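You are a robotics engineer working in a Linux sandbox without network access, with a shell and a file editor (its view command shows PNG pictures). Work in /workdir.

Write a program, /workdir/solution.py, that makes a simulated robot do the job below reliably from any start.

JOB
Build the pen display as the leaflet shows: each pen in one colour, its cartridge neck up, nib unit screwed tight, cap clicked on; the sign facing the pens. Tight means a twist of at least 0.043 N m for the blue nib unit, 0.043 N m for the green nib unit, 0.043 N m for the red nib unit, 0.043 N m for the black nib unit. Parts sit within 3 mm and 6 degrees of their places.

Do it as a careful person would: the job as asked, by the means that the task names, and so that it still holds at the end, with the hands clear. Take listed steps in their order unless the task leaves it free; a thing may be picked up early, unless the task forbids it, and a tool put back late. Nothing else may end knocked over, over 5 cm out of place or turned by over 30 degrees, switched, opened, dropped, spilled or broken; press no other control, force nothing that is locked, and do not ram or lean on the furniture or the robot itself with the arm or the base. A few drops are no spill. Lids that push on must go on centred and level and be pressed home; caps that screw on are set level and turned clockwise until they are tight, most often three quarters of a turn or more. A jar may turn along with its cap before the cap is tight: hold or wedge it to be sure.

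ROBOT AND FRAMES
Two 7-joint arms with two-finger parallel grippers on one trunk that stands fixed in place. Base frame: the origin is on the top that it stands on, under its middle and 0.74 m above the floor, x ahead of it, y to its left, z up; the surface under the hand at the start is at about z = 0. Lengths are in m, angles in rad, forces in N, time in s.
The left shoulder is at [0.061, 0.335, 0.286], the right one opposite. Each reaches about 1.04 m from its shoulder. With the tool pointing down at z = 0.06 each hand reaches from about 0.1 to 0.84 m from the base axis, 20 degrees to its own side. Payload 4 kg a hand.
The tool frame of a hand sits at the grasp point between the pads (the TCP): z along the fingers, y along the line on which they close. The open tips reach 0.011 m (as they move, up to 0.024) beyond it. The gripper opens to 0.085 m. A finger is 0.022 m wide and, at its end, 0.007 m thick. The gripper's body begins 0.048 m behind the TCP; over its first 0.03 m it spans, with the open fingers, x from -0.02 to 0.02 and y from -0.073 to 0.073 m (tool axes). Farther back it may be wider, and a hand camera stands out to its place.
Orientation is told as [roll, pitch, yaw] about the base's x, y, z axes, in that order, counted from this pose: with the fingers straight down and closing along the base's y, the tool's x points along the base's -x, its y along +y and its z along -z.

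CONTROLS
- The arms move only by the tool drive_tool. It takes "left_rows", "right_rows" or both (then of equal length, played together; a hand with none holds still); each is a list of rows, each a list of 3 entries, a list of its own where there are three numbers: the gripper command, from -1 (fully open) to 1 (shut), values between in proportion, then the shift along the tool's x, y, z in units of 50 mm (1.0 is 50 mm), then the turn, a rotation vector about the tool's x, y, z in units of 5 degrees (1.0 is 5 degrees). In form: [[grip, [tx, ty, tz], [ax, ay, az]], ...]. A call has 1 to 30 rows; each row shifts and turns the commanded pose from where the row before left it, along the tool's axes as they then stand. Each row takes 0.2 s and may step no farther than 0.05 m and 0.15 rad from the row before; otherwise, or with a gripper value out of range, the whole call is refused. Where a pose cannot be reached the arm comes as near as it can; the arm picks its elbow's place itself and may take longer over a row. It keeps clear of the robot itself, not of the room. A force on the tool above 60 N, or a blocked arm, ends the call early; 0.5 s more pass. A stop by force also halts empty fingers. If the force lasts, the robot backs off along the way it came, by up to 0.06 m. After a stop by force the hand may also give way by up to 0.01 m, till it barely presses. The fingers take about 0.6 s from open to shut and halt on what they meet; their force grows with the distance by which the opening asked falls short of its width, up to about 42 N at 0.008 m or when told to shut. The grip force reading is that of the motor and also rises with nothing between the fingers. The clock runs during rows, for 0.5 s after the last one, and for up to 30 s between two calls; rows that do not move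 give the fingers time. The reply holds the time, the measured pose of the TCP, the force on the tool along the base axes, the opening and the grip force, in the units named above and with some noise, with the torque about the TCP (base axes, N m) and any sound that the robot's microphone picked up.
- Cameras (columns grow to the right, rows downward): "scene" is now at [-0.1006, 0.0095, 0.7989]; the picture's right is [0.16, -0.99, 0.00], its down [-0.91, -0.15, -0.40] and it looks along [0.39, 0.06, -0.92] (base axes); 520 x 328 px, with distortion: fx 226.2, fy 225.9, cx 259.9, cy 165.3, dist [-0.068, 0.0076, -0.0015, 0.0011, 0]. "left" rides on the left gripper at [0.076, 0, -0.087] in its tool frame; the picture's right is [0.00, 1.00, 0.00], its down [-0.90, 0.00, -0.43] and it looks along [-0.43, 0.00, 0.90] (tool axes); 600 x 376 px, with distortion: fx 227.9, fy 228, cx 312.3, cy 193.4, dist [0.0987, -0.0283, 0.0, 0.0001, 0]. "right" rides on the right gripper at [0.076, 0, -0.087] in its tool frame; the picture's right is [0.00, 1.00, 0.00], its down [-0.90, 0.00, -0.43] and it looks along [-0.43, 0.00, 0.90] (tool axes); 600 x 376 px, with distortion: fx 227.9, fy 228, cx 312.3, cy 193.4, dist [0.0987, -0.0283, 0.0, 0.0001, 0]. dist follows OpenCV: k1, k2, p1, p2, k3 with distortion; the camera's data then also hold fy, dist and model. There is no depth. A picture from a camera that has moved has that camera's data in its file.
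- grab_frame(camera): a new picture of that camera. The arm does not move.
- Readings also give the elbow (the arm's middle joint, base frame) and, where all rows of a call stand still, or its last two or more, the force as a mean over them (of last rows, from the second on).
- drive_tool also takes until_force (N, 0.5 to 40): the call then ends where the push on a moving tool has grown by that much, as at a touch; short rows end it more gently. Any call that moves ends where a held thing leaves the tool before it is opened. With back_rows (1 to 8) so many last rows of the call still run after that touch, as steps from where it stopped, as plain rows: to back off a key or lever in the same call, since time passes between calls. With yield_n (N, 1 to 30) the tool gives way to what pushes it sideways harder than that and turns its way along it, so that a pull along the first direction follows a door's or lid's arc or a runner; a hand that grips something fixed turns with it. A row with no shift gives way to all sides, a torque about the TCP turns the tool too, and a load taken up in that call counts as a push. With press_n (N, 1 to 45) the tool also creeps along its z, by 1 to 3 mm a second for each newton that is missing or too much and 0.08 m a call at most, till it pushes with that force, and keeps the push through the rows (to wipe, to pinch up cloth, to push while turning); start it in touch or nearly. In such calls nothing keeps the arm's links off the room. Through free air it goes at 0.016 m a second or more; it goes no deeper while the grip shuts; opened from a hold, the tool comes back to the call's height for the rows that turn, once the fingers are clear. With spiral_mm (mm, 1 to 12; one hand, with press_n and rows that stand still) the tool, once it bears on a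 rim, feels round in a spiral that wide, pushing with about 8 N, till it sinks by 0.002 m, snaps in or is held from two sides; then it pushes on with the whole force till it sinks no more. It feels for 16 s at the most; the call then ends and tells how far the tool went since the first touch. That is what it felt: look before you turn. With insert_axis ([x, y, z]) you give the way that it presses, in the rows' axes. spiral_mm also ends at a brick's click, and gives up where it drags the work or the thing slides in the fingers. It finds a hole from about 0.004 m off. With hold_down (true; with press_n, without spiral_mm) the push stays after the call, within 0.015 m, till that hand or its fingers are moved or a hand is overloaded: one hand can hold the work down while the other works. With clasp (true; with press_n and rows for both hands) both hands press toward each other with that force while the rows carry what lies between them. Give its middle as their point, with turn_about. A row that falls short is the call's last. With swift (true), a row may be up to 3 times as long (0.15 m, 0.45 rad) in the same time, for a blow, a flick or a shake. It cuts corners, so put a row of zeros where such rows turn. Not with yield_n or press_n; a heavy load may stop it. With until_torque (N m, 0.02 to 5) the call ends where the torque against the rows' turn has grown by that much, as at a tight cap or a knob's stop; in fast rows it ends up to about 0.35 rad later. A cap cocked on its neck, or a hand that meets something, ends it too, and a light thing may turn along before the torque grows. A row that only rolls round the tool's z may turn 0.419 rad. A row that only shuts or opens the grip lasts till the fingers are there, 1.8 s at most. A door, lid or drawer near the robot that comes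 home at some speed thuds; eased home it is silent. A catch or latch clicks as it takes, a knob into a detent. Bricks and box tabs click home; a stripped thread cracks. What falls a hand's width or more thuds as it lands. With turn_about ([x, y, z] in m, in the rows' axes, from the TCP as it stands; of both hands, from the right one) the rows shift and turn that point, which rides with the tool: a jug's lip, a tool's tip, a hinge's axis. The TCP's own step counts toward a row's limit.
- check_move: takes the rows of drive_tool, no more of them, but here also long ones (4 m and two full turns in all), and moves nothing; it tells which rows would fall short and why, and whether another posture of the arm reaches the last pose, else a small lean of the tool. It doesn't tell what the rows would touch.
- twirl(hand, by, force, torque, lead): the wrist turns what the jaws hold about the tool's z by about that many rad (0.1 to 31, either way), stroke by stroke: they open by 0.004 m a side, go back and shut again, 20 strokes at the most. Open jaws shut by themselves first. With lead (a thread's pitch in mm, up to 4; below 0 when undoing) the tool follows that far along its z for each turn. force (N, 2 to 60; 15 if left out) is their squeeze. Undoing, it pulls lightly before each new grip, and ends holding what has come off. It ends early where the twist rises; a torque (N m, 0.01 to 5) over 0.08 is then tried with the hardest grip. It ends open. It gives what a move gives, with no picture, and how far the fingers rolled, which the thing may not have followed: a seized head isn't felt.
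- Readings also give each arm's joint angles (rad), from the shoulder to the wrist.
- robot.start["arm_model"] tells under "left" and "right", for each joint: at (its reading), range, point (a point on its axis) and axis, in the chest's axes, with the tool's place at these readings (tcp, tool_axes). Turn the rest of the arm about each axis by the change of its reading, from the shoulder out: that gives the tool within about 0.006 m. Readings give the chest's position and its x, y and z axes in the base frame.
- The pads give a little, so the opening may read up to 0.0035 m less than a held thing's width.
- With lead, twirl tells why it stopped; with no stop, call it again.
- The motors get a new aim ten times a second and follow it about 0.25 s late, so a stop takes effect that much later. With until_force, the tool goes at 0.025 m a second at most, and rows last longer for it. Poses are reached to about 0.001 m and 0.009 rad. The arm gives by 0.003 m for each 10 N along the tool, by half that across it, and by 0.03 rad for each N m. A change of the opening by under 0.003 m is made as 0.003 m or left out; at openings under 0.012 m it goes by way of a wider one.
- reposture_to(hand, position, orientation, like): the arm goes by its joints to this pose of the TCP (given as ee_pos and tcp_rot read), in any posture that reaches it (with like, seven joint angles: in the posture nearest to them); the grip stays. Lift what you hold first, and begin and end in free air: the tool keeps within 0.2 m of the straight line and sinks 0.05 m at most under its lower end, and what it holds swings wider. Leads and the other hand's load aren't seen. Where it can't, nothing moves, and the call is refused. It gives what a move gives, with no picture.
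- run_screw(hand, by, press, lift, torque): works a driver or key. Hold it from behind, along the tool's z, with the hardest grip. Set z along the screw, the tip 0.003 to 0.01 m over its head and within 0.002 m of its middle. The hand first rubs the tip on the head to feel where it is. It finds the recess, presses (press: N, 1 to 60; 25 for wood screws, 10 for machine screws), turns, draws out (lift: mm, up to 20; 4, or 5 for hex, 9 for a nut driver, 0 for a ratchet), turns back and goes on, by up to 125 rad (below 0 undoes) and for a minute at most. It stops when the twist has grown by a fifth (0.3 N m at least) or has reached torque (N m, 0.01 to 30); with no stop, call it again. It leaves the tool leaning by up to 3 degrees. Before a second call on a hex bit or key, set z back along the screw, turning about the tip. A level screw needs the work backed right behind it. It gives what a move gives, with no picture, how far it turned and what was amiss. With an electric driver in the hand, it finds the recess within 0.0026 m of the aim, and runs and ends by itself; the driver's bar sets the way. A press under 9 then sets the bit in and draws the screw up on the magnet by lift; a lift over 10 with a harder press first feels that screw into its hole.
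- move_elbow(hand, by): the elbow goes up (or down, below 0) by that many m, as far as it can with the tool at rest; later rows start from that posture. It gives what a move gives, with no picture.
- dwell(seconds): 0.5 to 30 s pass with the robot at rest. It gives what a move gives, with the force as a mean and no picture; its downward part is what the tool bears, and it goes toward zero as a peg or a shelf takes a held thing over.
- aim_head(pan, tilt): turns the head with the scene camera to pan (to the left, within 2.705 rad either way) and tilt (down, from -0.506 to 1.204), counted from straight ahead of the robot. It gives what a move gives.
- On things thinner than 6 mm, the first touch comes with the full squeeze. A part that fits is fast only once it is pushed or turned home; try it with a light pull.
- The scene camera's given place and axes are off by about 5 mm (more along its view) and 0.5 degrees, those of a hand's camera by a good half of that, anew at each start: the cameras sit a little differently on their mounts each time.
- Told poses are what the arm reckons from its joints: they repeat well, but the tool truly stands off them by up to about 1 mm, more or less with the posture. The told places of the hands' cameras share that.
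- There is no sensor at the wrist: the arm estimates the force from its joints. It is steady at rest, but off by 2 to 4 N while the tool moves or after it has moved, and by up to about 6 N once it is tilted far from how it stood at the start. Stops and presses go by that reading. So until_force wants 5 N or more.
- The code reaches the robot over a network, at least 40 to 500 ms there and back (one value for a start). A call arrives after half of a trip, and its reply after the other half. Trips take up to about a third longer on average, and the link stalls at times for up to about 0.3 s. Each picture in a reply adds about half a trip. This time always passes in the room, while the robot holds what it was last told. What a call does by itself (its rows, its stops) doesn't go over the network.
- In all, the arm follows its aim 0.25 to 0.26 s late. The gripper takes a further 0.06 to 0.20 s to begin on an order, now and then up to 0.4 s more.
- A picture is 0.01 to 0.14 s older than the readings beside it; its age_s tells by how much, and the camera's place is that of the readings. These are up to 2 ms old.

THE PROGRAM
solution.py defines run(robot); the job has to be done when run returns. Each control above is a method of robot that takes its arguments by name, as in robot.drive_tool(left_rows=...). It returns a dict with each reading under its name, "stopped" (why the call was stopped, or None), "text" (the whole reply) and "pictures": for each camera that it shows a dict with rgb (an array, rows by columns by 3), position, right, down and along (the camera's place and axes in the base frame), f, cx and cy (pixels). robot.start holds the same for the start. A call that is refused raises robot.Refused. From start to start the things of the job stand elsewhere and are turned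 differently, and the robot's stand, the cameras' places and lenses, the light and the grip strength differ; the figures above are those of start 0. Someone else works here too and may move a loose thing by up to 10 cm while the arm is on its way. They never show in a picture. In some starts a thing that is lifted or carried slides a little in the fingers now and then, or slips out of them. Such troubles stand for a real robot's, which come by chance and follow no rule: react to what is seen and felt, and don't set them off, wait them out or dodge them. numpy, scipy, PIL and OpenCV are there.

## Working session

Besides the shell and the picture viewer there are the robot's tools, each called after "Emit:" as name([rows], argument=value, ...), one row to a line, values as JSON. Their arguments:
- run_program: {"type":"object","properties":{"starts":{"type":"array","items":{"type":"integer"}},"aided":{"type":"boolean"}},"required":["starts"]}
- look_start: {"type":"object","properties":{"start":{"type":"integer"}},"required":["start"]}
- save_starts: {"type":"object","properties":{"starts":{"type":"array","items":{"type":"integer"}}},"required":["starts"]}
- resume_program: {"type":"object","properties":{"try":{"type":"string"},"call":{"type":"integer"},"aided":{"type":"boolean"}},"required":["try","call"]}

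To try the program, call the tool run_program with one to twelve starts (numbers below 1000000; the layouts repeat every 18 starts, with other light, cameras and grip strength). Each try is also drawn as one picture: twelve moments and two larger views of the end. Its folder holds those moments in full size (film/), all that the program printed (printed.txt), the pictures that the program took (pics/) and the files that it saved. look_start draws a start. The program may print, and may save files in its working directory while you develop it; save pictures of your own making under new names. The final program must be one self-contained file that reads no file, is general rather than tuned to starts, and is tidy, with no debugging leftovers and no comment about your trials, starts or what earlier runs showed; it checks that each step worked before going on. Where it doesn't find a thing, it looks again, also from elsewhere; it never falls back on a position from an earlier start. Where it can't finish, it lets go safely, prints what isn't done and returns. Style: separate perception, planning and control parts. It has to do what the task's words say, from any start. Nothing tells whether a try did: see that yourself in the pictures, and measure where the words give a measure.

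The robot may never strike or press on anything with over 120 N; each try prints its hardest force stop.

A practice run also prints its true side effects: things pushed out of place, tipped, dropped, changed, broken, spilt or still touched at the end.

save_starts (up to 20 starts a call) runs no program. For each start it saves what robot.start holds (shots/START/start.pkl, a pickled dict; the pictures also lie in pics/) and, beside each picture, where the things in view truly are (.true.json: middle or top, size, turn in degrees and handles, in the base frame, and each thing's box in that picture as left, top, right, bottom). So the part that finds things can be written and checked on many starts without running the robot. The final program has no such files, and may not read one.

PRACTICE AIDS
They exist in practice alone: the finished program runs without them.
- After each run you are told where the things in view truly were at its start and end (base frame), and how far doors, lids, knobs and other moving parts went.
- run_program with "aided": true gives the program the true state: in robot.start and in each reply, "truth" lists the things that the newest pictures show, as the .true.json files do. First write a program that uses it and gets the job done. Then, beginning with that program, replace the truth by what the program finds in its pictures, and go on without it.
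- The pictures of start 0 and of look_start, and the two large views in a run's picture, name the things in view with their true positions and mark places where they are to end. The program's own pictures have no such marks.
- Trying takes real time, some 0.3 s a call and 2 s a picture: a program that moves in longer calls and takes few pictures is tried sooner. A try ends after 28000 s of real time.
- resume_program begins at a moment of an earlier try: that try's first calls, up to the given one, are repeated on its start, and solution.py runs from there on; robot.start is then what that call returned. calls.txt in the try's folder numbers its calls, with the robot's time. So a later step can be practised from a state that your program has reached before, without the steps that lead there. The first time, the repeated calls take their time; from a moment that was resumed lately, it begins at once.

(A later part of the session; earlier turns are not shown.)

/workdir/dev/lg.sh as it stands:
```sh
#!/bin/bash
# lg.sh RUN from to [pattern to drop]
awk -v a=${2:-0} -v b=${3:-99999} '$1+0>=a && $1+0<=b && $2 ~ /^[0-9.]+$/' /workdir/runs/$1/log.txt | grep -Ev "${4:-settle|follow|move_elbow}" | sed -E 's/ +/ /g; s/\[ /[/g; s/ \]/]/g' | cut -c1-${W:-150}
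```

Emit:
run_program(starts=[145,163,158,149,147,161,153,154,150,157,148,156])

```text
start 145: the program ran to its end; ended at 3159 s after 1762 calls; force stops 0; side effects: none; picture: runs/026_start145/film.png
truly, at the start (base frame, m): pen stand middle [0.198, 0.124, 0.015], turned 5.0 degrees; blue pen barrel middle [0.235, 0.305, 0.049], turned -90.0 degrees; green pen barrel middle [0.235, 0.405, 0.049], turned -90.0 degrees; red pen barrel middle [0.235, 0.255, 0.049], turned -90.0 degrees; red ink cartridge middle [0.183, 0.405, 0.043], turned -90.0 degrees; black pen barrel middle [0.235, 0.355, 0.049], turned -90.0 degrees; purple ink bottle middle [0.307, -0.211, 0.041], turned -153.0 degrees; orange ink bottle middle [0.357, -0.099, 0.016], turned 90.0 degrees; pen sign middle [0.293, 0.33, 0.061], turned -90.0 degrees; blue nib unit middle [0.317, -0.301, 0.018], turned 29.0 degrees; blue pen cap middle [0.191, -0.112, 0.021], turned 42.0 degrees; green nib unit middle [0.181, -0.258, 0.018], turned -128.0 degrees; green pen cap middle [0.159, -0.169, 0.021], turned 130.0 degrees; red nib unit middle [0.271, -0.063, 0.006], turned -127.0 degrees; red pen cap middle [0.275, -0.318, 0.017], turned -41.0 degrees; black nib unit middle [0.135, -0.266, 0.006], turned -161.0 degrees
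truly, at the end (base frame, m): pen stand middle [0.198, 0.124, 0.015], turned 5.0 degrees; blue pen barrel middle [0.129, 0.088, 0.051], turned -118.0 degrees; green pen barrel middle [0.177, 0.092, 0.051], turned 121.0 degrees; red pen barrel middle [0.225, 0.096, 0.051], turned -58.0 degrees; black pen barrel middle [0.272, 0.1, 0.051], turned -58.0 degrees; purple ink bottle middle [0.112, 0.144, 0.037], turned 6.0 degrees; orange ink bottle middle [0.28, 0.158, 0.037], turned -124.0 degrees; pen sign middle [0.194, 0.159, 0.063], turned 5.0 degrees; blue nib unit middle [0.129, 0.088, 0.112], turned -42.0 degrees; blue pen cap middle [0.129, 0.088, 0.124], turned -71.0 degrees; green nib unit middle [0.177, 0.092, 0.112], turned 39.0 degrees; green pen cap middle [0.177, 0.092, 0.124], turned -70.0 degrees; red nib unit middle [0.225, 0.096, 0.112], turned 142.0 degrees; red pen cap middle [0.225, 0.096, 0.124], turned -44.0 degrees; black nib unit middle [0.272, 0.1, 0.112], turned -38.0 degrees; black pen cap middle [0.272, 0.1, 0.124], turned -56.0 degrees
The display is built.

start 163: the program ran to its end; ended at 2919 s after 1610 calls; force stops 0; side effects: none; picture: runs/026_start163/film.png
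truly, at the start (base frame, m): pen stand middle [0.198, 0.124, 0.015], turned 5.0 degrees; blue pen barrel middle [0.235, 0.305, 0.049], turned -90.0 degrees; green pen barrel middle [0.235, 0.405, 0.049], turned -90.0 degrees; red pen barrel middle [0.235, 0.255, 0.049], turned -90.0 degrees; black pen barrel middle [0.235, 0.355, 0.049], turned -90.0 degrees; purple ink bottle middle [0.307, -0.211, 0.041], turned -153.0 degrees; orange ink bottle middle [0.357, -0.099, 0.016], turned 90.0 degrees; pen sign middle [0.293, 0.33, 0.061], turned -90.0 degrees; blue nib unit middle [0.317, -0.301, 0.018], turned 29.0 degrees; blue pen cap middle [0.191, -0.112, 0.021], turned 42.0 degrees; green nib unit middle [0.181, -0.258, 0.018], turned -128.0 degrees; green pen cap middle [0.159, -0.17, 0.021], turned 130.0 degrees; red nib unit middle [0.271, -0.063, 0.006], turned -127.0 degrees; red pen cap middle [0.275, -0.318, 0.017], turned -41.0 degrees; black nib unit middle [0.135, -0.266, 0.006], turned -161.0 degrees; black pen cap middle [0.271, -0.269, 0.021], turned -113.0 degrees
truly, at the end (base frame, m): pen stand middle [0.198, 0.124, 0.015], turned 5.0 degrees; blue pen barrel middle [0.129, 0.088, 0.051], turned -119.0 degrees; green pen barrel middle [0.177, 0.092, 0.051], turned -58.0 degrees; red pen barrel middle [0.225, 0.096, 0.051], turned -57.0 degrees; black pen barrel middle [0.273, 0.1, 0.051], turned -58.0 degrees; purple ink bottle middle [0.112, 0.144, 0.037], turned -146.0 degrees; orange ink bottle middle [0.281, 0.158, 0.037], turned -125.0 degrees; pen sign middle [0.194, 0.159, 0.063], turned 4.0 degrees; blue pen cap middle [0.129, 0.088, 0.124], turned -71.0 degrees; green nib unit middle [0.177, 0.092, 0.112], turned 38.0 degrees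; green pen cap middle [0.177, 0.092, 0.124], turned -56.0 degrees; red nib unit middle [0.225, 0.096, 0.112], turned 83.0 degrees; red pen cap middle [0.225, 0.096, 0.124], turned -45.0 degrees; black nib unit middle [0.273, 0.1, 0.112], turned -41.0 degrees; black pen cap middle [0.273, 0.1, 0.124], turned -18.0 degrees; green plug middle [0.23, -0.727, 0.006], turned 0.0 degrees
The display is built.

start 158: the program ran to its end; ended at 2550 s after 1522 calls; force stops 0; side effects: none; picture: runs/026_start158/film.png
truly, at the start (base frame, m): pen stand middle [0.335, -0.135, 0.015], turned -90.0 degrees; blue pen barrel middle [0.335, 0.105, 0.049], turned -90.0 degrees; blue ink cartridge middle [0.283, 0.155, 0.043], turned -90.0 degrees; green pen barrel middle [0.335, 0.205, 0.049], turned -90.0 degrees; green ink cartridge middle [0.283, 0.055, 0.043], turned -90.0 degrees; red pen barrel middle [0.335, 0.055, 0.049], turned -90.0 degrees; red ink cartridge middle [0.283, 0.205, 0.043], turned -90.0 degrees; black pen barrel middle [0.335, 0.155, 0.049], turned -90.0 degrees; black ink cartridge middle [0.283, 0.105, 0.043], turned -90.0 degrees; purple ink bottle middle [0.412, -0.444, 0.041], turned -84.0 degrees; orange ink bottle middle [0.471, -0.314, 0.016], turned -87.0 degrees; pen sign middle [0.393, 0.13, 0.061], turned -90.0 degrees; blue nib unit middle [0.348, -0.415, 0.018], turned -19.0 degrees; blue pen cap middle [0.273, -0.385, 0.021], turned 33.0 degrees; green nib unit middle [0.423, -0.36, 0.014], turned 19.0 degrees; green pen cap middle [0.353, -0.522, 0.016], turned -123.0 degrees
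truly, at the end (base frame, m): pen stand middle [0.335, -0.135, 0.015], turned -90.0 degrees; blue pen barrel middle [0.305, -0.063, 0.051], turned -93.0 degrees; green pen barrel middle [0.305, -0.111, 0.051], turned -92.0 degrees; red pen barrel middle [0.305, -0.159, 0.051], turned -93.0 degrees; black pen barrel middle [0.305, -0.207, 0.051], turned -93.0 degrees; purple ink bottle middle [0.363, -0.051, 0.037], turned -85.0 degrees; orange ink bottle middle [0.362, -0.221, 0.037], turned -64.0 degrees; pen sign middle [0.369, -0.136, 0.063], turned -90.0 degrees; blue nib unit middle [0.305, -0.063, 0.112], turned -50.0 degrees; blue pen cap middle [0.305, -0.063, 0.124], turned -23.0 degrees; green nib unit middle [0.305, -0.111, 0.112], turned -18.0 degrees; green pen cap middle [0.305, -0.111, 0.124], turned 165.0 degrees; red nib unit middle [0.305, -0.159, 0.112], turned -57.0 degrees; red pen cap middle [0.305, -0.159, 0.124], turned -14.0 degrees; black nib unit middle [0.305, -0.207, 0.112], turned 96.0 degrees; black pen cap middle [0.305, -0.207, 0.124], turned -167.0 degrees
The display is built.

start 149: the program ran to its end; ended at 2403 s after 1498 calls; force stops 0; side effects: none; picture: runs/026_start149/film.png
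truly, at the start (base frame, m): pen stand middle [0.277, -0.066, 0.015], turned 16.0 degrees; blue pen barrel middle [0.335, 0.155, 0.049], turned -90.0 degrees; green pen barrel middle [0.335, 0.255, 0.049], turned -90.0 degrees; red pen barrel middle [0.335, 0.105, 0.049], turned -90.0 degrees; black pen barrel middle [0.335, 0.205, 0.049], turned -90.0 degrees; purple ink bottle middle [0.388, -0.4, 0.041], turned -90.0 degrees; orange ink bottle middle [0.388, -0.3, 0.041], turned -90.0 degrees; pen sign middle [0.393, 0.18, 0.061], turned -90.0 degrees; blue nib unit middle [0.393, -0.506, 0.006], turned -64.0 degrees; blue pen cap middle [0.301, -0.305, 0.021], turned 72.0 degrees; green nib unit middle [0.242, -0.455, 0.006], turned -112.0 degrees; green pen cap middle [0.373, -0.354, 0.021], turned -69.0 degrees; red nib unit middle [0.255, -0.212, 0.006], turned 139.0 degrees; red pen cap middle [0.407, -0.345, 0.021], turned 175.0 degrees; black nib unit middle [0.366, -0.204, 0.006], turned -127.0 degrees; black pen cap middle [0.23, -0.419, 0.009], turned -138.0 degrees
truly, at the end (base frame, m): pen stand middle [0.277, -0.066, 0.015], turned 16.0 degrees; blue pen barrel middle [0.216, -0.114, 0.051], turned -107.0 degrees; green pen barrel middle [0.262, -0.101, 0.051], turned -108.0 degrees; red pen barrel middle [0.308, -0.088, 0.051], turned -108.0 degrees; black pen barrel middle [0.354, -0.076, 0.051], turned -107.0 degrees; purple ink bottle middle [0.188, -0.063, 0.037], turned -75.0 degrees; orange ink bottle middle [0.351, -0.018, 0.037], turned 106.0 degrees; pen sign middle [0.268, -0.03, 0.063], turned 16.0 degrees; blue nib unit middle [0.216, -0.114, 0.112], turned -30.0 degrees; blue pen cap middle [0.216, -0.114, 0.124], turned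 -61.0 degrees; green nib unit middle [0.262, -0.101, 0.112], turned -32.0 degrees; green pen cap middle [0.262, -0.101, 0.124], turned -13.0 degrees; red nib unit middle [0.308, -0.088, 0.112], turned 146.0 degrees; red pen cap middle [0.308, -0.088, 0.124], turned -54.0 degrees; black nib unit middle [0.354, -0.076, 0.112], turned -71.0 degrees; black pen cap middle [0.354, -0.076, 0.124], turned 148.0 degrees
The display is built.

start 147: the program ran to its end; ended at 3121 s after 1580 calls; force stops 0; side effects: none; picture: runs/026_start147/film.png
truly, at the start (base frame, m): pen stand middle [0.288, -0.171, 0.015], turned -1.0 degrees; blue pen barrel middle [0.335, 0.055, 0.049], turned -90.0 degrees; green pen barrel middle [0.335, 0.155, 0.049], turned -90.0 degrees; red pen barrel middle [0.335, 0.005, 0.049], turned -90.0 degrees; red ink cartridge middle [0.283, 0.155, 0.043], turned -90.0 degrees; black pen barrel middle [0.335, 0.105, 0.049], turned -90.0 degrees; purple ink bottle middle [0.268, -0.552, 0.041], turned -152.0 degrees; orange ink bottle middle [0.383, -0.365, 0.041], turned -103.0 degrees; pen sign middle [0.393, 0.08, 0.061], turned -90.0 degrees; blue nib unit middle [0.351, -0.313, 0.006], turned -131.0 degrees; blue pen cap middle [0.319, -0.417, 0.021], turned 145.0 degrees; green nib unit middle [0.299, -0.461, 0.018], turned -136.0 degrees; green pen cap middle [0.335, -0.375, 0.036], turned 90.0 degrees; red nib unit middle [0.234, -0.37, 0.011], turned -75.0 degrees; red pen cap middle [0.341, -0.569, 0.016], turned -127.0 degrees; black nib unit middle [0.269, -0.328, 0.011], turned 61.0 degrees
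truly, at the end (base frame, m): pen stand middle [0.288, -0.171, 0.015], turned -1.0 degrees; blue pen barrel middle [0.215, -0.2, 0.051], turned -63.0 degrees; green pen barrel middle [0.263, -0.201, 0.051], turned -123.0 degrees; red pen barrel middle [0.311, -0.201, 0.051], turned -123.0 degrees; black pen barrel middle [0.359, -0.202, 0.051], turned -63.0 degrees; purple ink bottle middle [0.203, -0.142, 0.037], turned -89.0 degrees; orange ink bottle middle [0.373, -0.146, 0.037], turned -131.0 degrees; pen sign middle [0.287, -0.136, 0.063], turned -1.0 degrees; blue nib unit middle [0.215, -0.2, 0.112], turned 161.0 degrees; blue pen cap middle [0.215, -0.2, 0.124], turned -48.0 degrees; green nib unit middle [0.263, -0.201, 0.112], turned -85.0 degrees; green pen cap middle [0.263, -0.201, 0.124], turned -31.0 degrees; red nib unit middle [0.311, -0.201, 0.112], turned 6.0 degrees; red pen cap middle [0.311, -0.201, 0.124], turned -76.0 degrees; black nib unit middle [0.359, -0.202, 0.112], turned -29.0 degrees; black pen cap middle [0.359, -0.202, 0.124], turned -46.0 degrees
The display is built.

start 161: the program ran to its end; ended at 2626 s after 1580 calls; force stops 0; side effects: none; picture: runs/026_start161/film.png
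truly, at the start (base frame, m): pen stand middle [0.303, -0.137, 0.015], turned -36.0 degrees; blue pen barrel middle [0.335, 0.105, 0.049], turned -90.0 degrees; blue ink cartridge middle [0.283, 0.155, 0.043], turned -90.0 degrees; green pen barrel middle [0.335, 0.205, 0.049], turned -90.0 degrees; green ink cartridge middle [0.283, 0.055, 0.043], turned -90.0 degrees; red pen barrel middle [0.335, 0.055, 0.049], turned -90.0 degrees; red ink cartridge middle [0.283, 0.205, 0.043], turned -90.0 degrees; black pen barrel middle [0.335, 0.155, 0.049], turned -90.0 degrees; black ink cartridge middle [0.283, 0.105, 0.043], turned -90.0 degrees; purple ink bottle middle [0.388, -0.45, 0.041], turned -90.0 degrees; orange ink bottle middle [0.388, -0.35, 0.041], turned -90.0 degrees; pen sign middle [0.393, 0.13, 0.061], turned -90.0 degrees; blue nib unit middle [0.368, -0.501, 0.018], turned 169.0 degrees; blue pen cap middle [0.404, -0.308, 0.021], turned -125.0 degrees; green nib unit middle [0.262, -0.318, 0.018], turned 48.0 degrees; green pen cap middle [0.296, -0.538, 0.009], turned 88.0 degrees
truly, at the end (base frame, m): pen stand middle [0.303, -0.137, 0.015], turned -36.0 degrees; blue pen barrel middle [0.227, -0.119, 0.051], turned -158.0 degrees; green pen barrel middle [0.266, -0.147, 0.051], turned -100.0 degrees; red pen barrel middle [0.305, -0.176, 0.051], turned 81.0 degrees; black pen barrel middle [0.343, -0.204, 0.051], turned -99.0 degrees; purple ink bottle middle [0.251, -0.065, 0.037], turned -151.0 degrees; orange ink bottle middle [0.387, -0.166, 0.037], turned -158.0 degrees; pen sign middle [0.323, -0.109, 0.063], turned -37.0 degrees; blue nib unit middle [0.227, -0.119, 0.112], turned -15.0 degrees; blue pen cap middle [0.227,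 -0.119, 0.124], turned -22.0 degrees; green nib unit middle [0.266, -0.147, 0.112], turned 43.0 degrees; green pen cap middle [0.266, -0.147, 0.124], turned -94.0 degrees; red nib unit middle [0.305, -0.176, 0.112], turned 160.0 degrees; red pen cap middle [0.305, -0.176, 0.124], turned -23.0 degrees; black nib unit middle [0.343, -0.204, 0.112], turned -35.0 degrees; black pen cap middle [0.343, -0.204, 0.124], turned -172.0 degrees
The display is built.

start 153: the program ran to its end; ended at 3499 s after 2032 calls; force stops 0; side effects: none; picture: runs/026_start153/film.png
truly, at the start (base frame, m): pen stand middle [0.25, 0.027, 0.015], turned 26.0 degrees; blue pen barrel middle [0.294, 0.249, 0.049], turned -94.0 degrees; green pen barrel middle [0.301, 0.348, 0.049], turned -94.0 degrees; red pen barrel middle [0.29, 0.199, 0.049], turned -94.0 degrees; black pen barrel middle [0.297, 0.299, 0.049], turned -94.0 degrees; purple ink bottle middle [0.345, -0.232, 0.041], turned -28.0 degrees; orange ink bottle middle [0.359, -0.148, 0.041], turned -156.0 degrees; pen sign middle [0.353, 0.269, 0.061], turned -94.0 degrees; blue nib unit middle [0.174, -0.247, 0.006], turned 128.0 degrees; blue pen cap middle [0.268, -0.33, 0.021], turned -175.0 degrees; green nib unit middle [0.385, -0.289, 0.006], turned 12.0 degrees; green pen cap middle [0.154, -0.3, 0.009], turned -11.0 degrees; red nib unit middle [0.316, -0.281, 0.018], turned -120.0 degrees; red pen cap middle [0.245, -0.199, 0.021], turned 59.0 degrees; black nib unit middle [0.348, -0.323, 0.018], turned -14.0 degrees; black pen cap middle [0.21, -0.157, 0.021], turned 108.0 degrees
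truly, at the end (base frame, m): pen stand middle [0.25, 0.027, 0.015], turned 26.0 degrees; blue pen barrel middle [0.199, -0.031, 0.051], turned -96.0 degrees; green pen barrel middle [0.242, -0.01, 0.051], turned -96.0 degrees; red pen barrel middle [0.285, 0.011, 0.051], turned -96.0 degrees; black pen barrel middle [0.328, 0.032, 0.051], turned -94.0 degrees; purple ink bottle middle [0.356, -0.242, 0.041], turned -26.0 degrees; orange ink bottle middle [0.366, -0.158, 0.041], turned -154.0 degrees; pen sign middle [0.353, 0.27, 0.061], turned -94.0 degrees; blue nib unit middle [0.199, -0.031, 0.112], turned -167.0 degrees; blue pen cap middle [0.199, -0.031, 0.124], turned -43.0 degrees; green nib unit middle [0.242, -0.01, 0.112], turned -46.0 degrees; green pen cap middle [0.154, -0.3, 0.009], turned -11.0 degrees; red nib unit middle [0.285, 0.011, 0.112], turned -83.0 degrees; red pen cap middle [0.285, 0.011, 0.124], turned -140.0 degrees; black nib unit middle [0.328, 0.032, 0.112], turned -14.0 degrees; black pen cap middle [0.328, 0.032, 0.124], turned 11.0 degrees
Not done: blue cap, green cap, red cap, black cap, purple ink bottle, orange ink bottle, teal sign.

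start 154: the program ran to its end; ended at 3256 s after 1698 calls; force stops 0; side effects: none; picture: runs/026_start154/film.png
truly, at the start (base frame, m): pen stand middle [0.345, -0.144, 0.015], turned -1.0 degrees; blue pen barrel middle [0.335, 0.155, 0.049], turned -90.0 degrees; blue ink cartridge middle [0.283, 0.205, 0.043], turned -90.0 degrees; green pen barrel middle [0.335, 0.255, 0.049], turned -90.0 degrees; red pen barrel middle [0.335, 0.105, 0.049], turned -90.0 degrees; red ink cartridge middle [0.283, 0.255, 0.043], turned -90.0 degrees; black pen barrel middle [0.335, 0.205, 0.049], turned -90.0 degrees; black ink cartridge middle [0.283, 0.155, 0.043], turned -90.0 degrees; purple ink bottle middle [0.376, -0.51, 0.016], turned 1.0 degrees; orange ink bottle middle [0.398, -0.322, 0.041], turned 23.0 degrees; pen sign middle [0.393, 0.18, 0.061], turned -90.0 degrees; blue nib unit middle [0.27, -0.483, 0.006], turned 59.0 degrees; blue pen cap middle [0.33, -0.346, 0.021], turned -142.0 degrees; green nib unit middle [0.29, -0.232, 0.014], turned 110.0 degrees; green pen cap middle [0.31, -0.301, 0.021], turned -121.0 degrees; red nib unit middle [0.426, -0.219, 0.006], turned -121.0 degrees
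truly, at the end (base frame, m): pen stand middle [0.345, -0.144, 0.015], turned -1.0 degrees; blue pen barrel middle [0.272, -0.173, 0.051], turned -64.0 degrees; green pen barrel middle [0.32, -0.173, 0.051], turned -63.0 degrees; red pen barrel middle [0.368, -0.175, 0.051], turned -64.0 degrees; black pen barrel middle [0.416, -0.176, 0.051], turned -63.0 degrees; purple ink bottle middle [0.26, -0.114, 0.037], turned 38.0 degrees; orange ink bottle middle [0.43, -0.118, 0.037], turned -156.0 degrees; pen sign middle [0.345, -0.111, 0.063], turned -1.0 degrees; blue nib unit middle [0.272, -0.173, 0.112], turned 6.0 degrees; blue pen cap middle [0.272, -0.173, 0.124], turned -46.0 degrees; green nib unit middle [0.32, -0.173, 0.112], turned 17.0 degrees; green pen cap middle [0.32, -0.173, 0.124], turned -78.0 degrees; red nib unit middle [0.368, -0.175, 0.112], turned -111.0 degrees; red pen cap middle [0.368, -0.175, 0.124], turned -79.0 degrees; black nib unit middle [0.416, -0.176, 0.112], turned -48.0 degrees; black pen cap middle [0.416, -0.176, 0.124], turned -44.0 degrees
The display is built.

start 150: the program ran to its end; ended at 3063 s after 1916 calls; force stops 0; side effects: none; picture: runs/026_start150/film.png
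truly, at the start (base frame, m): pen stand middle [0.273, -0.141, 0.015], turned -25.0 degrees; blue pen barrel middle [0.335, 0.105, 0.049], turned -90.0 degrees; blue ink cartridge middle [0.283, 0.155, 0.043], turned -90.0 degrees; green pen barrel middle [0.335, 0.205, 0.049], turned -90.0 degrees; green ink cartridge middle [0.283, 0.055, 0.043], turned -90.0 degrees; red pen barrel middle [0.335, 0.055, 0.049], turned -90.0 degrees; red ink cartridge middle [0.283, 0.205, 0.043], turned -90.0 degrees; black pen barrel middle [0.335, 0.155, 0.049], turned -90.0 degrees; black ink cartridge middle [0.283, 0.105, 0.043], turned -90.0 degrees; purple ink bottle middle [0.406, -0.548, 0.016], turned -180.0 degrees; orange ink bottle middle [0.414, -0.327, 0.041], turned -132.0 degrees; pen sign middle [0.393, 0.13, 0.061], turned -90.0 degrees; blue nib unit middle [0.365, -0.359, 0.018], turned 103.0 degrees; blue pen cap middle [0.386, -0.402, 0.021], turned -45.0 degrees; green nib unit middle [0.218, -0.426, 0.006], turned -20.0 degrees; green pen cap middle [0.387, -0.256, 0.009], turned -151.0 degrees
truly, at the end (base frame, m): pen stand middle [0.273, -0.141, 0.015], turned -25.0 degrees; blue pen barrel middle [0.195, -0.138, 0.051], turned -86.0 degrees; green pen barrel middle [0.238, -0.158, 0.051], turned -86.0 degrees; red pen barrel middle [0.282, -0.178, 0.051], turned -148.0 degrees; black pen barrel middle [0.326, -0.198, 0.051], turned -88.0 degrees; purple ink bottle middle [0.206, -0.082, 0.037], turned 40.0 degrees; orange ink bottle middle [0.361, -0.151, 0.037], turned 85.0 degrees; pen sign middle [0.287, -0.109, 0.063], turned -25.0 degrees; blue nib unit middle [0.195, -0.138, 0.112], turned -22.0 degrees; blue pen cap middle [0.195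, -0.138, 0.124], turned -80.0 degrees; green nib unit middle [0.238, -0.158, 0.112], turned 44.0 degrees; green pen cap middle [0.238, -0.158, 0.124], turned -41.0 degrees; red nib unit middle [0.282, -0.178, 0.112], turned -76.0 degrees; red pen cap middle [0.282, -0.178, 0.124], turned -10.0 degrees; black nib unit middle [0.326, -0.198, 0.112], turned 44.0 degrees; black pen cap middle [0.326, -0.198, 0.124], turned 28.0 degrees
The display is built.

start 157: the program ran to its end; ended at 2810 s after 1639 calls; force stops 0; side effects: none; picture: runs/026_start157/film.png
truly, at the start (base frame, m): pen stand middle [0.231, -0.163, 0.015], turned 3.0 degrees; blue pen barrel middle [0.285, 0.055, 0.049], turned -90.0 degrees; blue ink cartridge middle [0.233, 0.105, 0.043], turned -90.0 degrees; green pen barrel middle [0.285, 0.155, 0.049], turned -90.0 degrees; green ink cartridge middle [0.233, 0.005, 0.043], turned -90.0 degrees; red pen barrel middle [0.285, 0.005, 0.049], turned -90.0 degrees; red ink cartridge middle [0.233, 0.155, 0.043], turned -90.0 degrees; black pen barrel middle [0.285, 0.105, 0.049], turned -90.0 degrees; black ink cartridge middle [0.233, 0.055, 0.043], turned -90.0 degrees; purple ink bottle middle [0.209, -0.407, 0.041], turned 126.0 degrees; pen sign middle [0.343, 0.08, 0.061], turned -90.0 degrees; blue nib unit middle [0.299, -0.59, 0.006], turned -73.0 degrees; blue pen cap middle [0.345, -0.483, 0.021], turned -101.0 degrees; green pen cap middle [0.257, -0.418, 0.021], turned 155.0 degrees; red nib unit middle [0.246, -0.291, 0.006], turned 77.0 degrees; red pen cap middle [0.337, -0.399, 0.021], turned 161.0 degrees
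truly, at the end (base frame, m): pen stand middle [0.231, -0.163, 0.015], turned 3.0 degrees; blue pen barrel middle [0.161, -0.197, 0.051], turned -118.0 degrees; green pen barrel middle [0.209, -0.195, 0.051], turned -119.0 degrees; red pen barrel middle [0.257, -0.192, 0.051], turned -118.0 degrees; black pen barrel middle [0.305, -0.189, 0.051], turned -118.0 degrees; purple ink bottle middle [0.145, -0.142, 0.037], turned -111.0 degrees; orange ink bottle middle [0.314, -0.131, 0.037], turned -93.0 degrees; pen sign middle [0.229, -0.128, 0.063], turned 3.0 degrees; blue nib unit middle [0.161, -0.197, 0.112], turned 145.0 degrees; blue pen cap middle [0.161, -0.197, 0.124], turned -41.0 degrees; green nib unit middle [0.209, -0.195, 0.112], turned 159.0 degrees; green pen cap middle [0.209, -0.195, 0.124], turned -167.0 degrees; red nib unit middle [0.257, -0.192, 0.112], turned 52.0 degrees; red pen cap middle [0.257, -0.192, 0.124], turned -74.0 degrees; black nib unit middle [0.305, -0.189, 0.112], turned -38.0 degrees; black pen cap middle [0.305, -0.189, 0.124], turned -73.0 degrees
The display is built.

start 148: the program ran to its end; ended at 2359 s after 1476 calls; force stops 0; side effects: none; picture: runs/026_start148/film.png
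truly, at the start (base frame, m): pen stand middle [0.264, -0.15, 0.015], turned -161.0 degrees; blue pen barrel middle [0.342, 0.047, 0.049], turned -92.0 degrees; blue ink cartridge middle [0.292, 0.098, 0.043], turned -92.0 degrees; green pen barrel middle [0.346, 0.147, 0.049], turned -92.0 degrees; green ink cartridge middle [0.289, -0.002, 0.043], turned -92.0 degrees; red pen barrel middle [0.341, -0.003, 0.049], turned -92.0 degrees; red ink cartridge middle [0.294, 0.148, 0.043], turned -92.0 degrees; black pen barrel middle [0.344, 0.097, 0.049], turned -92.0 degrees; black ink cartridge middle [0.29, 0.048, 0.043], turned -92.0 degrees; purple ink bottle middle [0.206, -0.365, 0.016], turned -92.0 degrees; orange ink bottle middle [0.459, -0.356, 0.028], turned -26.0 degrees; pen sign middle [0.401, 0.07, 0.061], turned -92.0 degrees; blue nib unit middle [0.233, -0.462, 0.006], turned -149.0 degrees; blue pen cap middle [0.358, -0.293, 0.009], turned -80.0 degrees; green nib unit middle [0.412, -0.413, 0.018], turned 19.0 degrees; green pen cap middle [0.262, -0.506, 0.021], turned 4.0 degrees
truly, at the end (base frame, m): pen stand middle [0.264, -0.15, 0.015], turned -161.0 degrees; blue pen barrel middle [0.323, -0.098, 0.051], turned -102.0 degrees; green pen barrel middle [0.277, -0.114, 0.051], turned -104.0 degrees; red pen barrel middle [0.232, -0.129, 0.051], turned 136.0 degrees; black pen barrel middle [0.186, -0.144, 0.051], turned -102.0 degrees; purple ink bottle middle [0.352, -0.148, 0.037], turned -165.0 degrees; orange ink bottle middle [0.191, -0.203, 0.037], turned 126.0 degrees; pen sign middle [0.276, -0.183, 0.063], turned -161.0 degrees; blue nib unit middle [0.323, -0.098, 0.112], turned -24.0 degrees; blue pen cap middle [0.323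, -0.098, 0.124], turned -131.0 degrees; green nib unit middle [0.277, -0.114, 0.112], turned -63.0 degrees; green pen cap middle [0.277, -0.114, 0.124], turned -27.0 degrees; red nib unit middle [0.232, -0.129, 0.112], turned 6.0 degrees; red pen cap middle [0.232, -0.129, 0.124], turned -6.0 degrees; black nib unit middle [0.186, -0.144, 0.112], turned -155.0 degrees; black pen cap middle [0.186, -0.144, 0.124], turned 109.0 degrees
The display is built.

start 156: the program ran to its end; ended at 2264 s after 1450 calls; force stops 0; side effects: none; picture: runs/026_start156/film.png
truly, at the start (base frame, m): pen stand middle [0.302, 0.043, 0.015], turned 166.0 degrees; blue pen barrel middle [0.337, 0.295, 0.049], turned -91.0 degrees; blue ink cartridge middle [0.286, 0.346, 0.043], turned -91.0 degrees; green pen barrel middle [0.339, 0.395, 0.049], turned -91.0 degrees; green ink cartridge middle [0.284, 0.246, 0.043], turned -91.0 degrees; red pen barrel middle [0.336, 0.245, 0.049], turned -91.0 degrees; red ink cartridge middle [0.287, 0.396, 0.043], turned -91.0 degrees; black pen barrel middle [0.338, 0.345, 0.049], turned -91.0 degrees; black ink cartridge middle [0.285, 0.296, 0.043], turned -91.0 degrees; purple ink bottle middle [0.287, -0.247, 0.041], turned 96.0 degrees; orange ink bottle middle [0.368, -0.169, 0.041], turned -126.0 degrees; pen sign middle [0.396, 0.319, 0.061], turned -91.0 degrees; blue nib unit middle [0.247, -0.185, 0.014], turned -133.0 degrees; blue pen cap middle [0.317, -0.196, 0.021], turned 179.0 degrees; green nib unit middle [0.45, -0.118, 0.006], turned -151.0 degrees; green pen cap middle [0.321, -0.085, 0.017], turned 119.0 degrees
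truly, at the end (base frame, m): pen stand middle [0.302, 0.043, 0.015], turned 166.0 degrees; blue pen barrel middle [0.379, 0.055, 0.051], turned -76.0 degrees; green pen barrel middle [0.332, 0.067, 0.051], turned -76.0 degrees; red pen barrel middle [0.286, 0.078, 0.051], turned -77.0 degrees; black pen barrel middle [0.239, 0.089, 0.051], turned -136.0 degrees; purple ink bottle middle [0.379, -0.003, 0.037], turned 114.0 degrees; orange ink bottle middle [0.212, 0.037, 0.037], turned 100.0 degrees; pen sign middle [0.293, 0.009, 0.063], turned 166.0 degrees; blue pen cap middle [0.379, 0.055, 0.124], turned -86.0 degrees; green nib unit middle [0.332, 0.067, 0.112], turned -44.0 degrees; green pen cap middle [0.332, 0.067, 0.124], turned -33.0 degrees; red nib unit middle [0.286, 0.078, 0.112], turned 155.0 degrees; red pen cap middle [0.286, 0.078, 0.124], turned 16.0 degrees; black nib unit middle [0.239, 0.089, 0.112], turned -70.0 degrees; black pen cap middle [0.239, 0.089, 0.124], turned -59.0 degrees; blue plug middle [0.232, -0.729, 0.006], turned 0.0 degrees
The display is built.
```

```bash
cd /workdir; for r in runs/026_*; do echo "--- $r $(tail -1 $r/log.txt)"; grep -E "Setback|Traceback" $r/log.txt | sed -E 's/ +/ /g; s/PRINT Setback: //' | cut -d' ' -f1- | cut -c1-90 | head -12; done
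```

```text
--- runs/026_start145 1762 3159.2 real 5087.45 cpu 186.23
 664 1073.6 the red nib unit did not come tight.
1073 2004.3 the black nib unit called for another approach.
--- runs/026_start147 1580 3121.1 real 4643.31 cpu 175.98
 607 1043.1 the blue nib unit did not come tight.
 911 1870.7 the blue nib unit called for another approach.
--- runs/026_start148 1476 2359.4 real 3692.17 cpu 118.90
--- runs/026_start149 1498 2402.9 real 3834.77 cpu 144.79
--- runs/026_start150 1916 3062.6 real 4846.70 cpu 167.67
 569 823.9 the green cartridge was not felt in its place.
 697 993.6 the red cartridge was not felt in its place.
--- runs/026_start153 2032 3499.2 real 5057.78 cpu 346.20
 650 1025.6 the red nib unit slipped out of the fingers.
1533 2653.6 the green cap called for another approach.
1547 2676.4 the green cap called for another approach.
1561 2700.2 the green cap called for another approach.
1573 2719.9 the green cap called for another approach.
1585 2740.5 the green cap called for another approach.
1599 2763.7 the green cap called for another approach.
1613 2789.3 the green cap called for another approach.
1625 2808.2 the green cap called for another approach.
1637 2828.9 the green cap called for another approach.
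1651 2852.0 the green cap called for another approach.
1665 2877.5 the green cap called for another approach.
--- runs/026_start154 1698 3255.7 real 4970.79 cpu 188.86
 604 1034.5 the blue nib unit did not come tight.
--- runs/026_start156 1450 2263.6 real 3700.50 cpu 118.32
 355 501.8 the green cartridge did not go in.
1385 2180.9 the fingers met something on the way to the teal sign.
1396 2190.2 the fingers met something on the way to the teal sign.
--- runs/026_start157 1639 2809.5 real 4485.39 cpu 141.36
1506 2625.1 the fingers met something on the way to the teal sign.
1517 2636.7 the fingers met something on the way to the teal sign.
1534 2664.8 the fingers met something on the way to the teal sign.
1545 2677.7 the fingers met something on the way to the teal sign.
1556 2689.5 the fingers met something on the way to the teal sign.
1567 2701.3 the fingers met something on the way to the teal sign.
1585 2726.6 the fingers met something on the way to the teal sign.
--- runs/026_start158 1522 2549.6 real 4213.93 cpu 224.64
1092 1942.0 the green cap called for another approach.
--- runs/026_start161 1580 2625.5 real 4071.02 cpu 146.36
 659 1046.8 the red nib unit slipped out of the fingers.
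1259 2179.0 the black cap called for another approach.
--- runs/026_start163 1610 2919.2 real 4611.11 cpu 175.48
 986 1852.5 the black nib unit could not be looked at.
 988 1855.2 the black nib unit could not be looked at.
```

View /workdir/runs/026_start153/film.png

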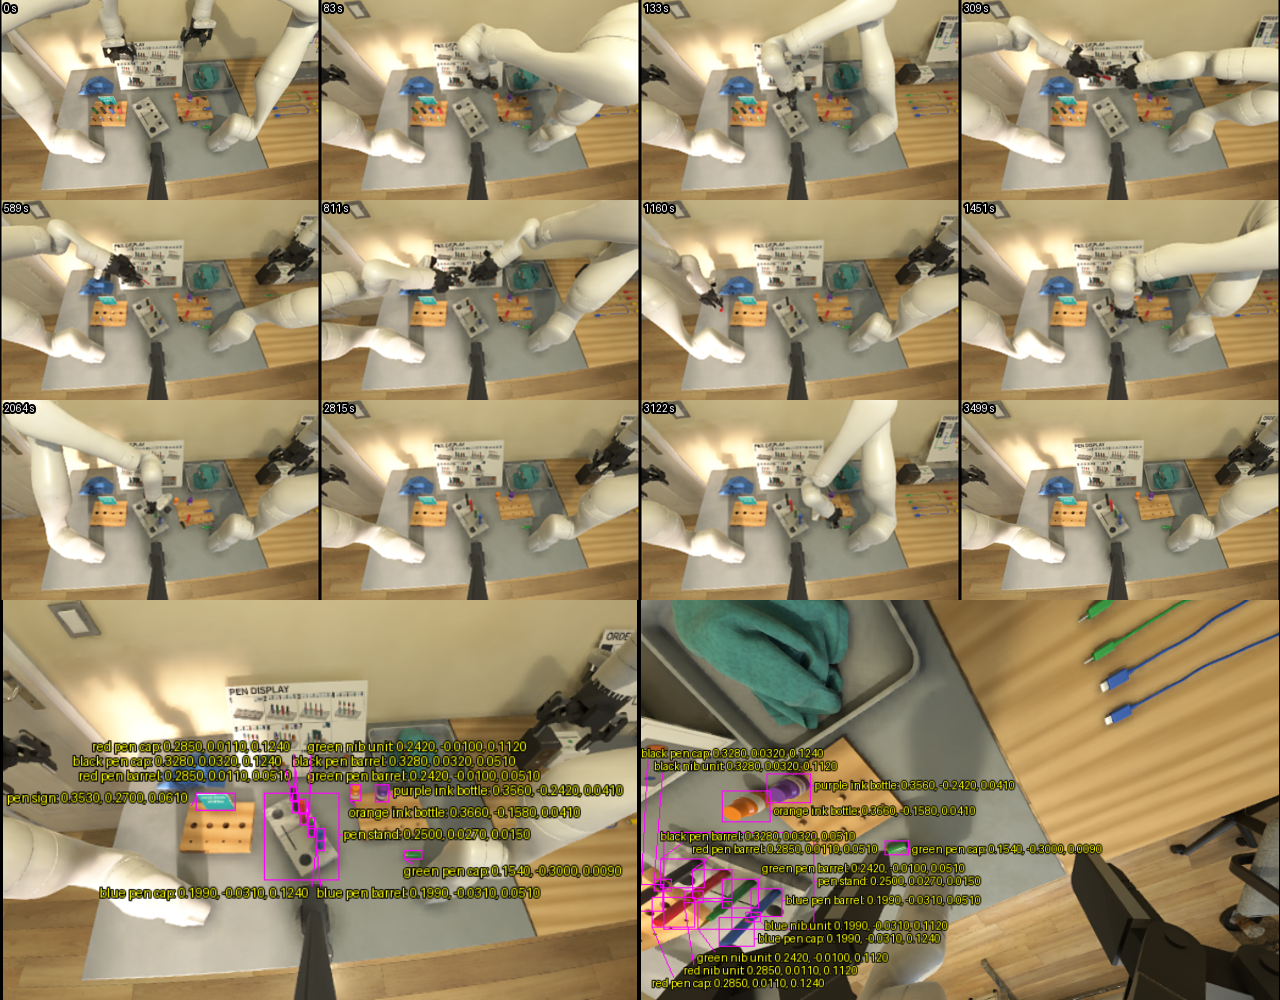

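```bash
cd /workdir; W=170 dev/lg.sh 026_start153 1495 1600 | head -50; echo; grep -n "green cap\|board" runs/026_start153/log.txt | sed -E 's/ +/ /g' | awk -F'[: ]+' '$2<1500' | cut -c1-150 | head -20; echo; grep -E "green cap" runs/024_start117/log.txt | sed -E 's/ +/ /g' | cut -c1-140
```

```text
1503 2615.6 board right 11.10 [37.87 -12.87 0.] [37.8 -14. -0.1]
1522 2636.4 found green cap 0.61 at [153.55 -299.46 9.59] tilt 90
1522 2636.4 == green cap 2
1533 2653.6 confirm green cap 2 0.68 True at [154.31 -299.16 9.94] tilt 89
1533 2653.6 PRINT Setback: the green cap called for another approach.
1533 2653.6 == green cap 3
1547 2676.4 confirm green cap 2 0.59 True at [153.29 -299.87 9.07] tilt 90
1547 2676.4 PRINT Setback: the green cap called for another approach.
1547 2676.4 == green cap 4
1548 2680.8 ! left reposture_to []
1552 2687.1 ! right reposture_to []
1561 2700.2 confirm green cap 2 0.68 True at [154.07 -299.02 10.3] tilt 89
1561 2700.2 PRINT Setback: the green cap called for another approach.
1561 2700.2 == green cap 5
1573 2719.9 confirm green cap 2 0.58 True at [153.39 -299.73 9.22] tilt 90
1573 2719.9 PRINT Setback: the green cap called for another approach.
1573 2719.9 == green cap 6
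1585 2740.5 confirm green cap 2 0.68 True at [153.83 -299.52 9.47] tilt 89
1585 2740.5 PRINT Setback: the green cap called for another approach.
1585 2740.5 == green cap 7
1599 2763.7 confirm green cap 2 0.59 True at [153.28 -299.74 9.21] tilt 90
1599 2763.7 PRINT Setback: the green cap called for another approach.
1599 2763.7 == green cap 8
1600 2769.1 ! left reposture_to []

16: 112 169.8 furniture peg board 0.23 [ 285. -249. 0.] -90.00
30: 151 230.9 follow peg board 0.71 [-0.29 -1.23 -0.32]
37: 151 230.9 found green cap 0.67 at [ 153.57 -300.24 9.46] tilt 90
274: 550 791.7 follow peg board 0.94 [-0.04 -0.2 0.14]
313: 630 997.8 follow peg board 0.96 [ 0.14 -0.36 0.06]
388: 816 1379.2 follow peg board 0.98 [-0.69 1.64 -0.29]
440: 927 1640.8 follow peg board 1.00 [-0.2 -0.8 -0.24]
445: 936 1653.1 board right 11.10 [-30. 0.02 0. ] [-30.5 -0.2 0.2]
446: 955 1675.6 follow peg board 0.89 [ 6.49 -0.48 -0.04]
450: 964 1701.2 follow peg board 0.92 [-0.13 0.23 -0.28]
458: 991 1747.0 follow peg board 0.90 [ 0.15 -0.09 -0.03]
461:1000 1764.3 follow peg board 0.91 [-0.06 0.03 -0.61]
468:1028 1806.9 follow peg board 0.93 [0.4 0.11 0.08]
471:1037 1831.2 follow peg board 0.94 [-0.2 0.04 0.01]
478:1066 1881.7 follow peg board 0.88 [-0.07 -0.32 -0.2 ]
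482:1075 1893.1 follow peg board 0.95 [-0.26 0.51 -0.15]
529:1173 2123.3 follow peg board 0.97 [ 0.13 0.61 -0.2 ]
585:1291 2303.2 follow peg board 0.85 [-0.11 -0.47 -0.16]
631:1391 2446.7 follow peg board 1.00 [-0.01 0.17 -0.23]
680:1485 2582.4 == green cap 1

 149 233.2 found green cap 0.68 at [ 151.79 -298.55 9.64] tilt 90
1202 2274.7 == green cap 1
1242 2335.9 found green cap 0.67 at [ 151.6 -298.05 9.97] tilt 91
1242 2335.9 == green cap 2
1253 2354.2 confirm green cap 2 0.71 True at [ 153.04 -298.72 9.47] tilt 89
1253 2354.2 PRINT Setback: the green cap called for another approach.
1253 2354.2 == green cap 3
1267 2378.2 confirm green cap 2 0.64 True at [ 151.87 -298.34 9.33] tilt 90
1267 2378.2 PRINT Setback: the green cap called for another approach.
1267 2378.2 == green cap 4
1282 2411.1 confirm green cap 2 0.71 True at [ 152.86 -298.87 9.22] tilt 90
1283 2411.1 take green cap left 13.46 4.00 2.35 34.00
1290 2423.1 == green cap 5
1302 2440.9 inspect green cap 0.71 d[-0.49 0.2 -0.61] r[-0.01 1.06 -0.06] at [305.71 -4.62 256.72] tilt 101
1316 2461.5 == green cap 6
1325 2473.4 inspect green cap 0.68 d[ 0.25 -0.12 0.3 ] r[ 0.09 -0.8 -0.01] at [331.08 -16.29 276.15] tilt 45
1340 2496.6 lowered green cap [0. 0. 0.] [1.12 0.78 1.19]
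1342 2499.4 == green cap 7
1355 2517.2 pressed green cap -0.73
1371 2539.3 seated green cap 0.53 [ 0.26 -1.08 0.61] 0.86
```

```bash
cd /workdir; W=150 dev/lg.sh 026_start150 545 720 | head -70; echo; W=150 dev/lg.sh 026_start157 1470 1625 "settle|follow|move_elbow|Setback|==" | head -50
```

```text
 545 791.9 inspect2 0.61 d[-0. -0.04 -0.02] r[-1.26 0. 0.01] d[0.12 0. -0.23] r[-0. 0.15 -0.01]
 551 799.6 barrel 0.46 [-0.02 -0.54 -0.02]
 551 799.6 hover left [0.03 -0.07 0.04]
 551 799.6 own view 0.45 [-0.64 2.61] d[-2.44 -0.51 0.32] r[0.61 -1.38 0.02]
 556 809.9 lowered green cartridge [0. 0. 0.] [-0.6 -0.64 1.39]
 558 812.4 == green cartridge 3
 562 814.8 barrel 0.58 [-0.5 -0.39 -0.01]
 562 814.8 hover left [-0.54 0.11 0.22]
 569 823.9 PRINT Setback: the green cartridge was not felt in its place.
 569 823.9 == green cartridge 4
 589 852.4 found green cartridge 0.31 at [237.02 -160.38 70.9] tilt 1
 589 852.4 == green cartridge 5
 593 856.8 barrel 0.88 [-0.03 -0.7 -0.01]
 593 856.8 hover right [0.53 -0.64 -0.21]
 599 865.0 pressed green cartridge -0.63
 600 866.5 == black cartridge 1
 608 878.3 confirm black cartridge True at [280.44 104.61 42.16] tilt 1
 609 878.3 take black cartridge left 0.00 4.00 0.00 20.80
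 615 886.7 shut 6.70 6.80 [0.27 -0.36 0.01]
 616 888.3 == black cartridge 2
 622 895.9 inspect black cartridge 0.80 d[0.82 -0.37 0.62] r[0.06 0.16 0.01] at [330.52 26.55 284.49] tilt 45
 626 900.5 inspect2 0.61 d[-0. -0.38 -0.] r[-0.42 0. 0.] d[0.4 0. -0.34] r[-0. 0.18 -0.1]
 632 908.1 barrel 0.89 [-0.24 0.43 -0.06]
 632 908.1 hover left [-0.45 1.77 0.71]
 632 908.1 own view 0.74 [-0.06 -0.62] d[0.35 -0.05 0.43] r[0.28 1.46 0.01]
 637 918.2 lowered black cartridge [0. 0. 0.] [0.35 -1.09 0.2]
 639 920.7 == black cartridge 3
 643 922.9 barrel 0.67 [-0.22 -0.25 -0.04]
 643 922.9 hover left [-0.21 -0.51 -0.1]
 649 931.1 pressed black cartridge -1.24
 650 932.6 == red cartridge 1
 655 937.9 confirm red cartridge True at [281.36 204.76 43.] tilt 0
 656 937.9 take red cartridge left 0.40 4.00 0.00 20.80
 662 946.6 shut 6.70 6.80 [-0.06 -0.68 0.36]
 663 948.2 == red cartridge 2
 669 956.2 inspect red cartridge 0.74 d[0.26 0.01 1.04] r[0.05 0.22 -0.] at [331.5 24.74 284.81] tilt 45
 673 960.8 inspect2 0.62 d[-0. -0.33 -0.01] r[-0.75 -0. 0.] d[0.38 0. -0.13] r[0. 0.08 0.]
 679 969.2 barrel 0.64 [-0.65 -0.08 -0.04]
 679 969.2 hover left [-0.49 -0.16 -0.49]
 679 969.2 own view 0.74 [0.31 2.6] d[-2.43 0.25 0.31] r[-0.01 -0.64 0.01]
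 684 979.3 lowered red cartridge [0. 0. 0.] [0.52 -0.28 0.66]
 686 982.2 == red cartridge 3
 690 984.4 barrel 0.74 [-0.48 -0.5 -0.02]
 690 984.4 hover left [-0.09 -0.17 0.09]
 697 993.6 PRINT Setback: the red cartridge was not felt in its place.
 697 993.6 == red cartridge 4

1473 2579.2 shut 2.80 3.00 [-0.59 -0.56 -0.72]
1481 2591.4 inspect teal sign 0.97 d[0.18 0.5 1.48] r[0.29 -0.1 -0.34] at [329.39 36.62 298.32] tilt 45
1490 2605.3 corner 1 0 [-0.25 0.01 14.42]
1491 2607.2 levelled [0.25 -2.13 14.92] [0.19 -0.06 0.02]
1492 2609.7 lowered [0.15 -0.63 2.32]
1499 2616.7 confirm teal sign True at [343.57 78.41 61.51] tilt 1
1500 2616.7 take teal sign left 2.13 4.00 1.00 17.00
1510 2628.4 confirm teal sign True at [343.94 78.74 61.41] tilt 1
1511 2628.4 take teal sign left 2.36 4.00 1.00 17.00
1521 2645.6 ! left reposture_to []
1522 2647.7 ! right reposture_to []
1527 2655.2 confirm teal sign True at [341.97 74.94 61.86] tilt 2
1528 2655.2 take teal sign left 2.03 4.00 0.00 17.00
1538 2668.6 confirm teal sign True at [339.8 76.67 61.33] tilt 3
1539 2668.6 take teal sign left 2.68 4.00 1.00 17.00
1549 2681.1 confirm teal sign True at [340.64 76.88 61.48] tilt 3
1550 2681.1 take teal sign left 3.34 4.00 1.00 17.00
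1560 2693.5 confirm teal sign True at [339.89 76.18 61.95] tilt 3
1561 2693.5 take teal sign left 4.12 4.00 2.00 17.00
1571 2707.6 ! left reposture_to []
1572 2709.0 ! right reposture_to []
1577 2716.5 confirm teal sign True at [340.59 76.45 61.58] tilt 3
1579 2718.7 take teal sign left 4.39 4.00 0.00 17.00
1589 2729.9 confirm teal sign True at [339.87 77.86 61.76] tilt 2
1590 2729.9 take teal sign left 5.11 4.00 1.00 17.00
1596 2739.7 shut 2.80 3.00 [0.13 -0.04 -0.59]
1603 2750.1 inspect teal sign 0.95 d[-1.22 0.28 2.28] r[0.03 -0.3 0.02] at [317.62 36.24 296.94] tilt 46
1609 2758.2 hover left [-0.03 2.58 -0.27]
1614 2764.6 corner -1 0 [-0.06 0.45 13.73]
1615 2766.5 levelled [-1.8 0.25 14.04] [-0.07 0.27 0.32]
1616 2768.6 lowered [0.3 -0.25 -1.06]
```

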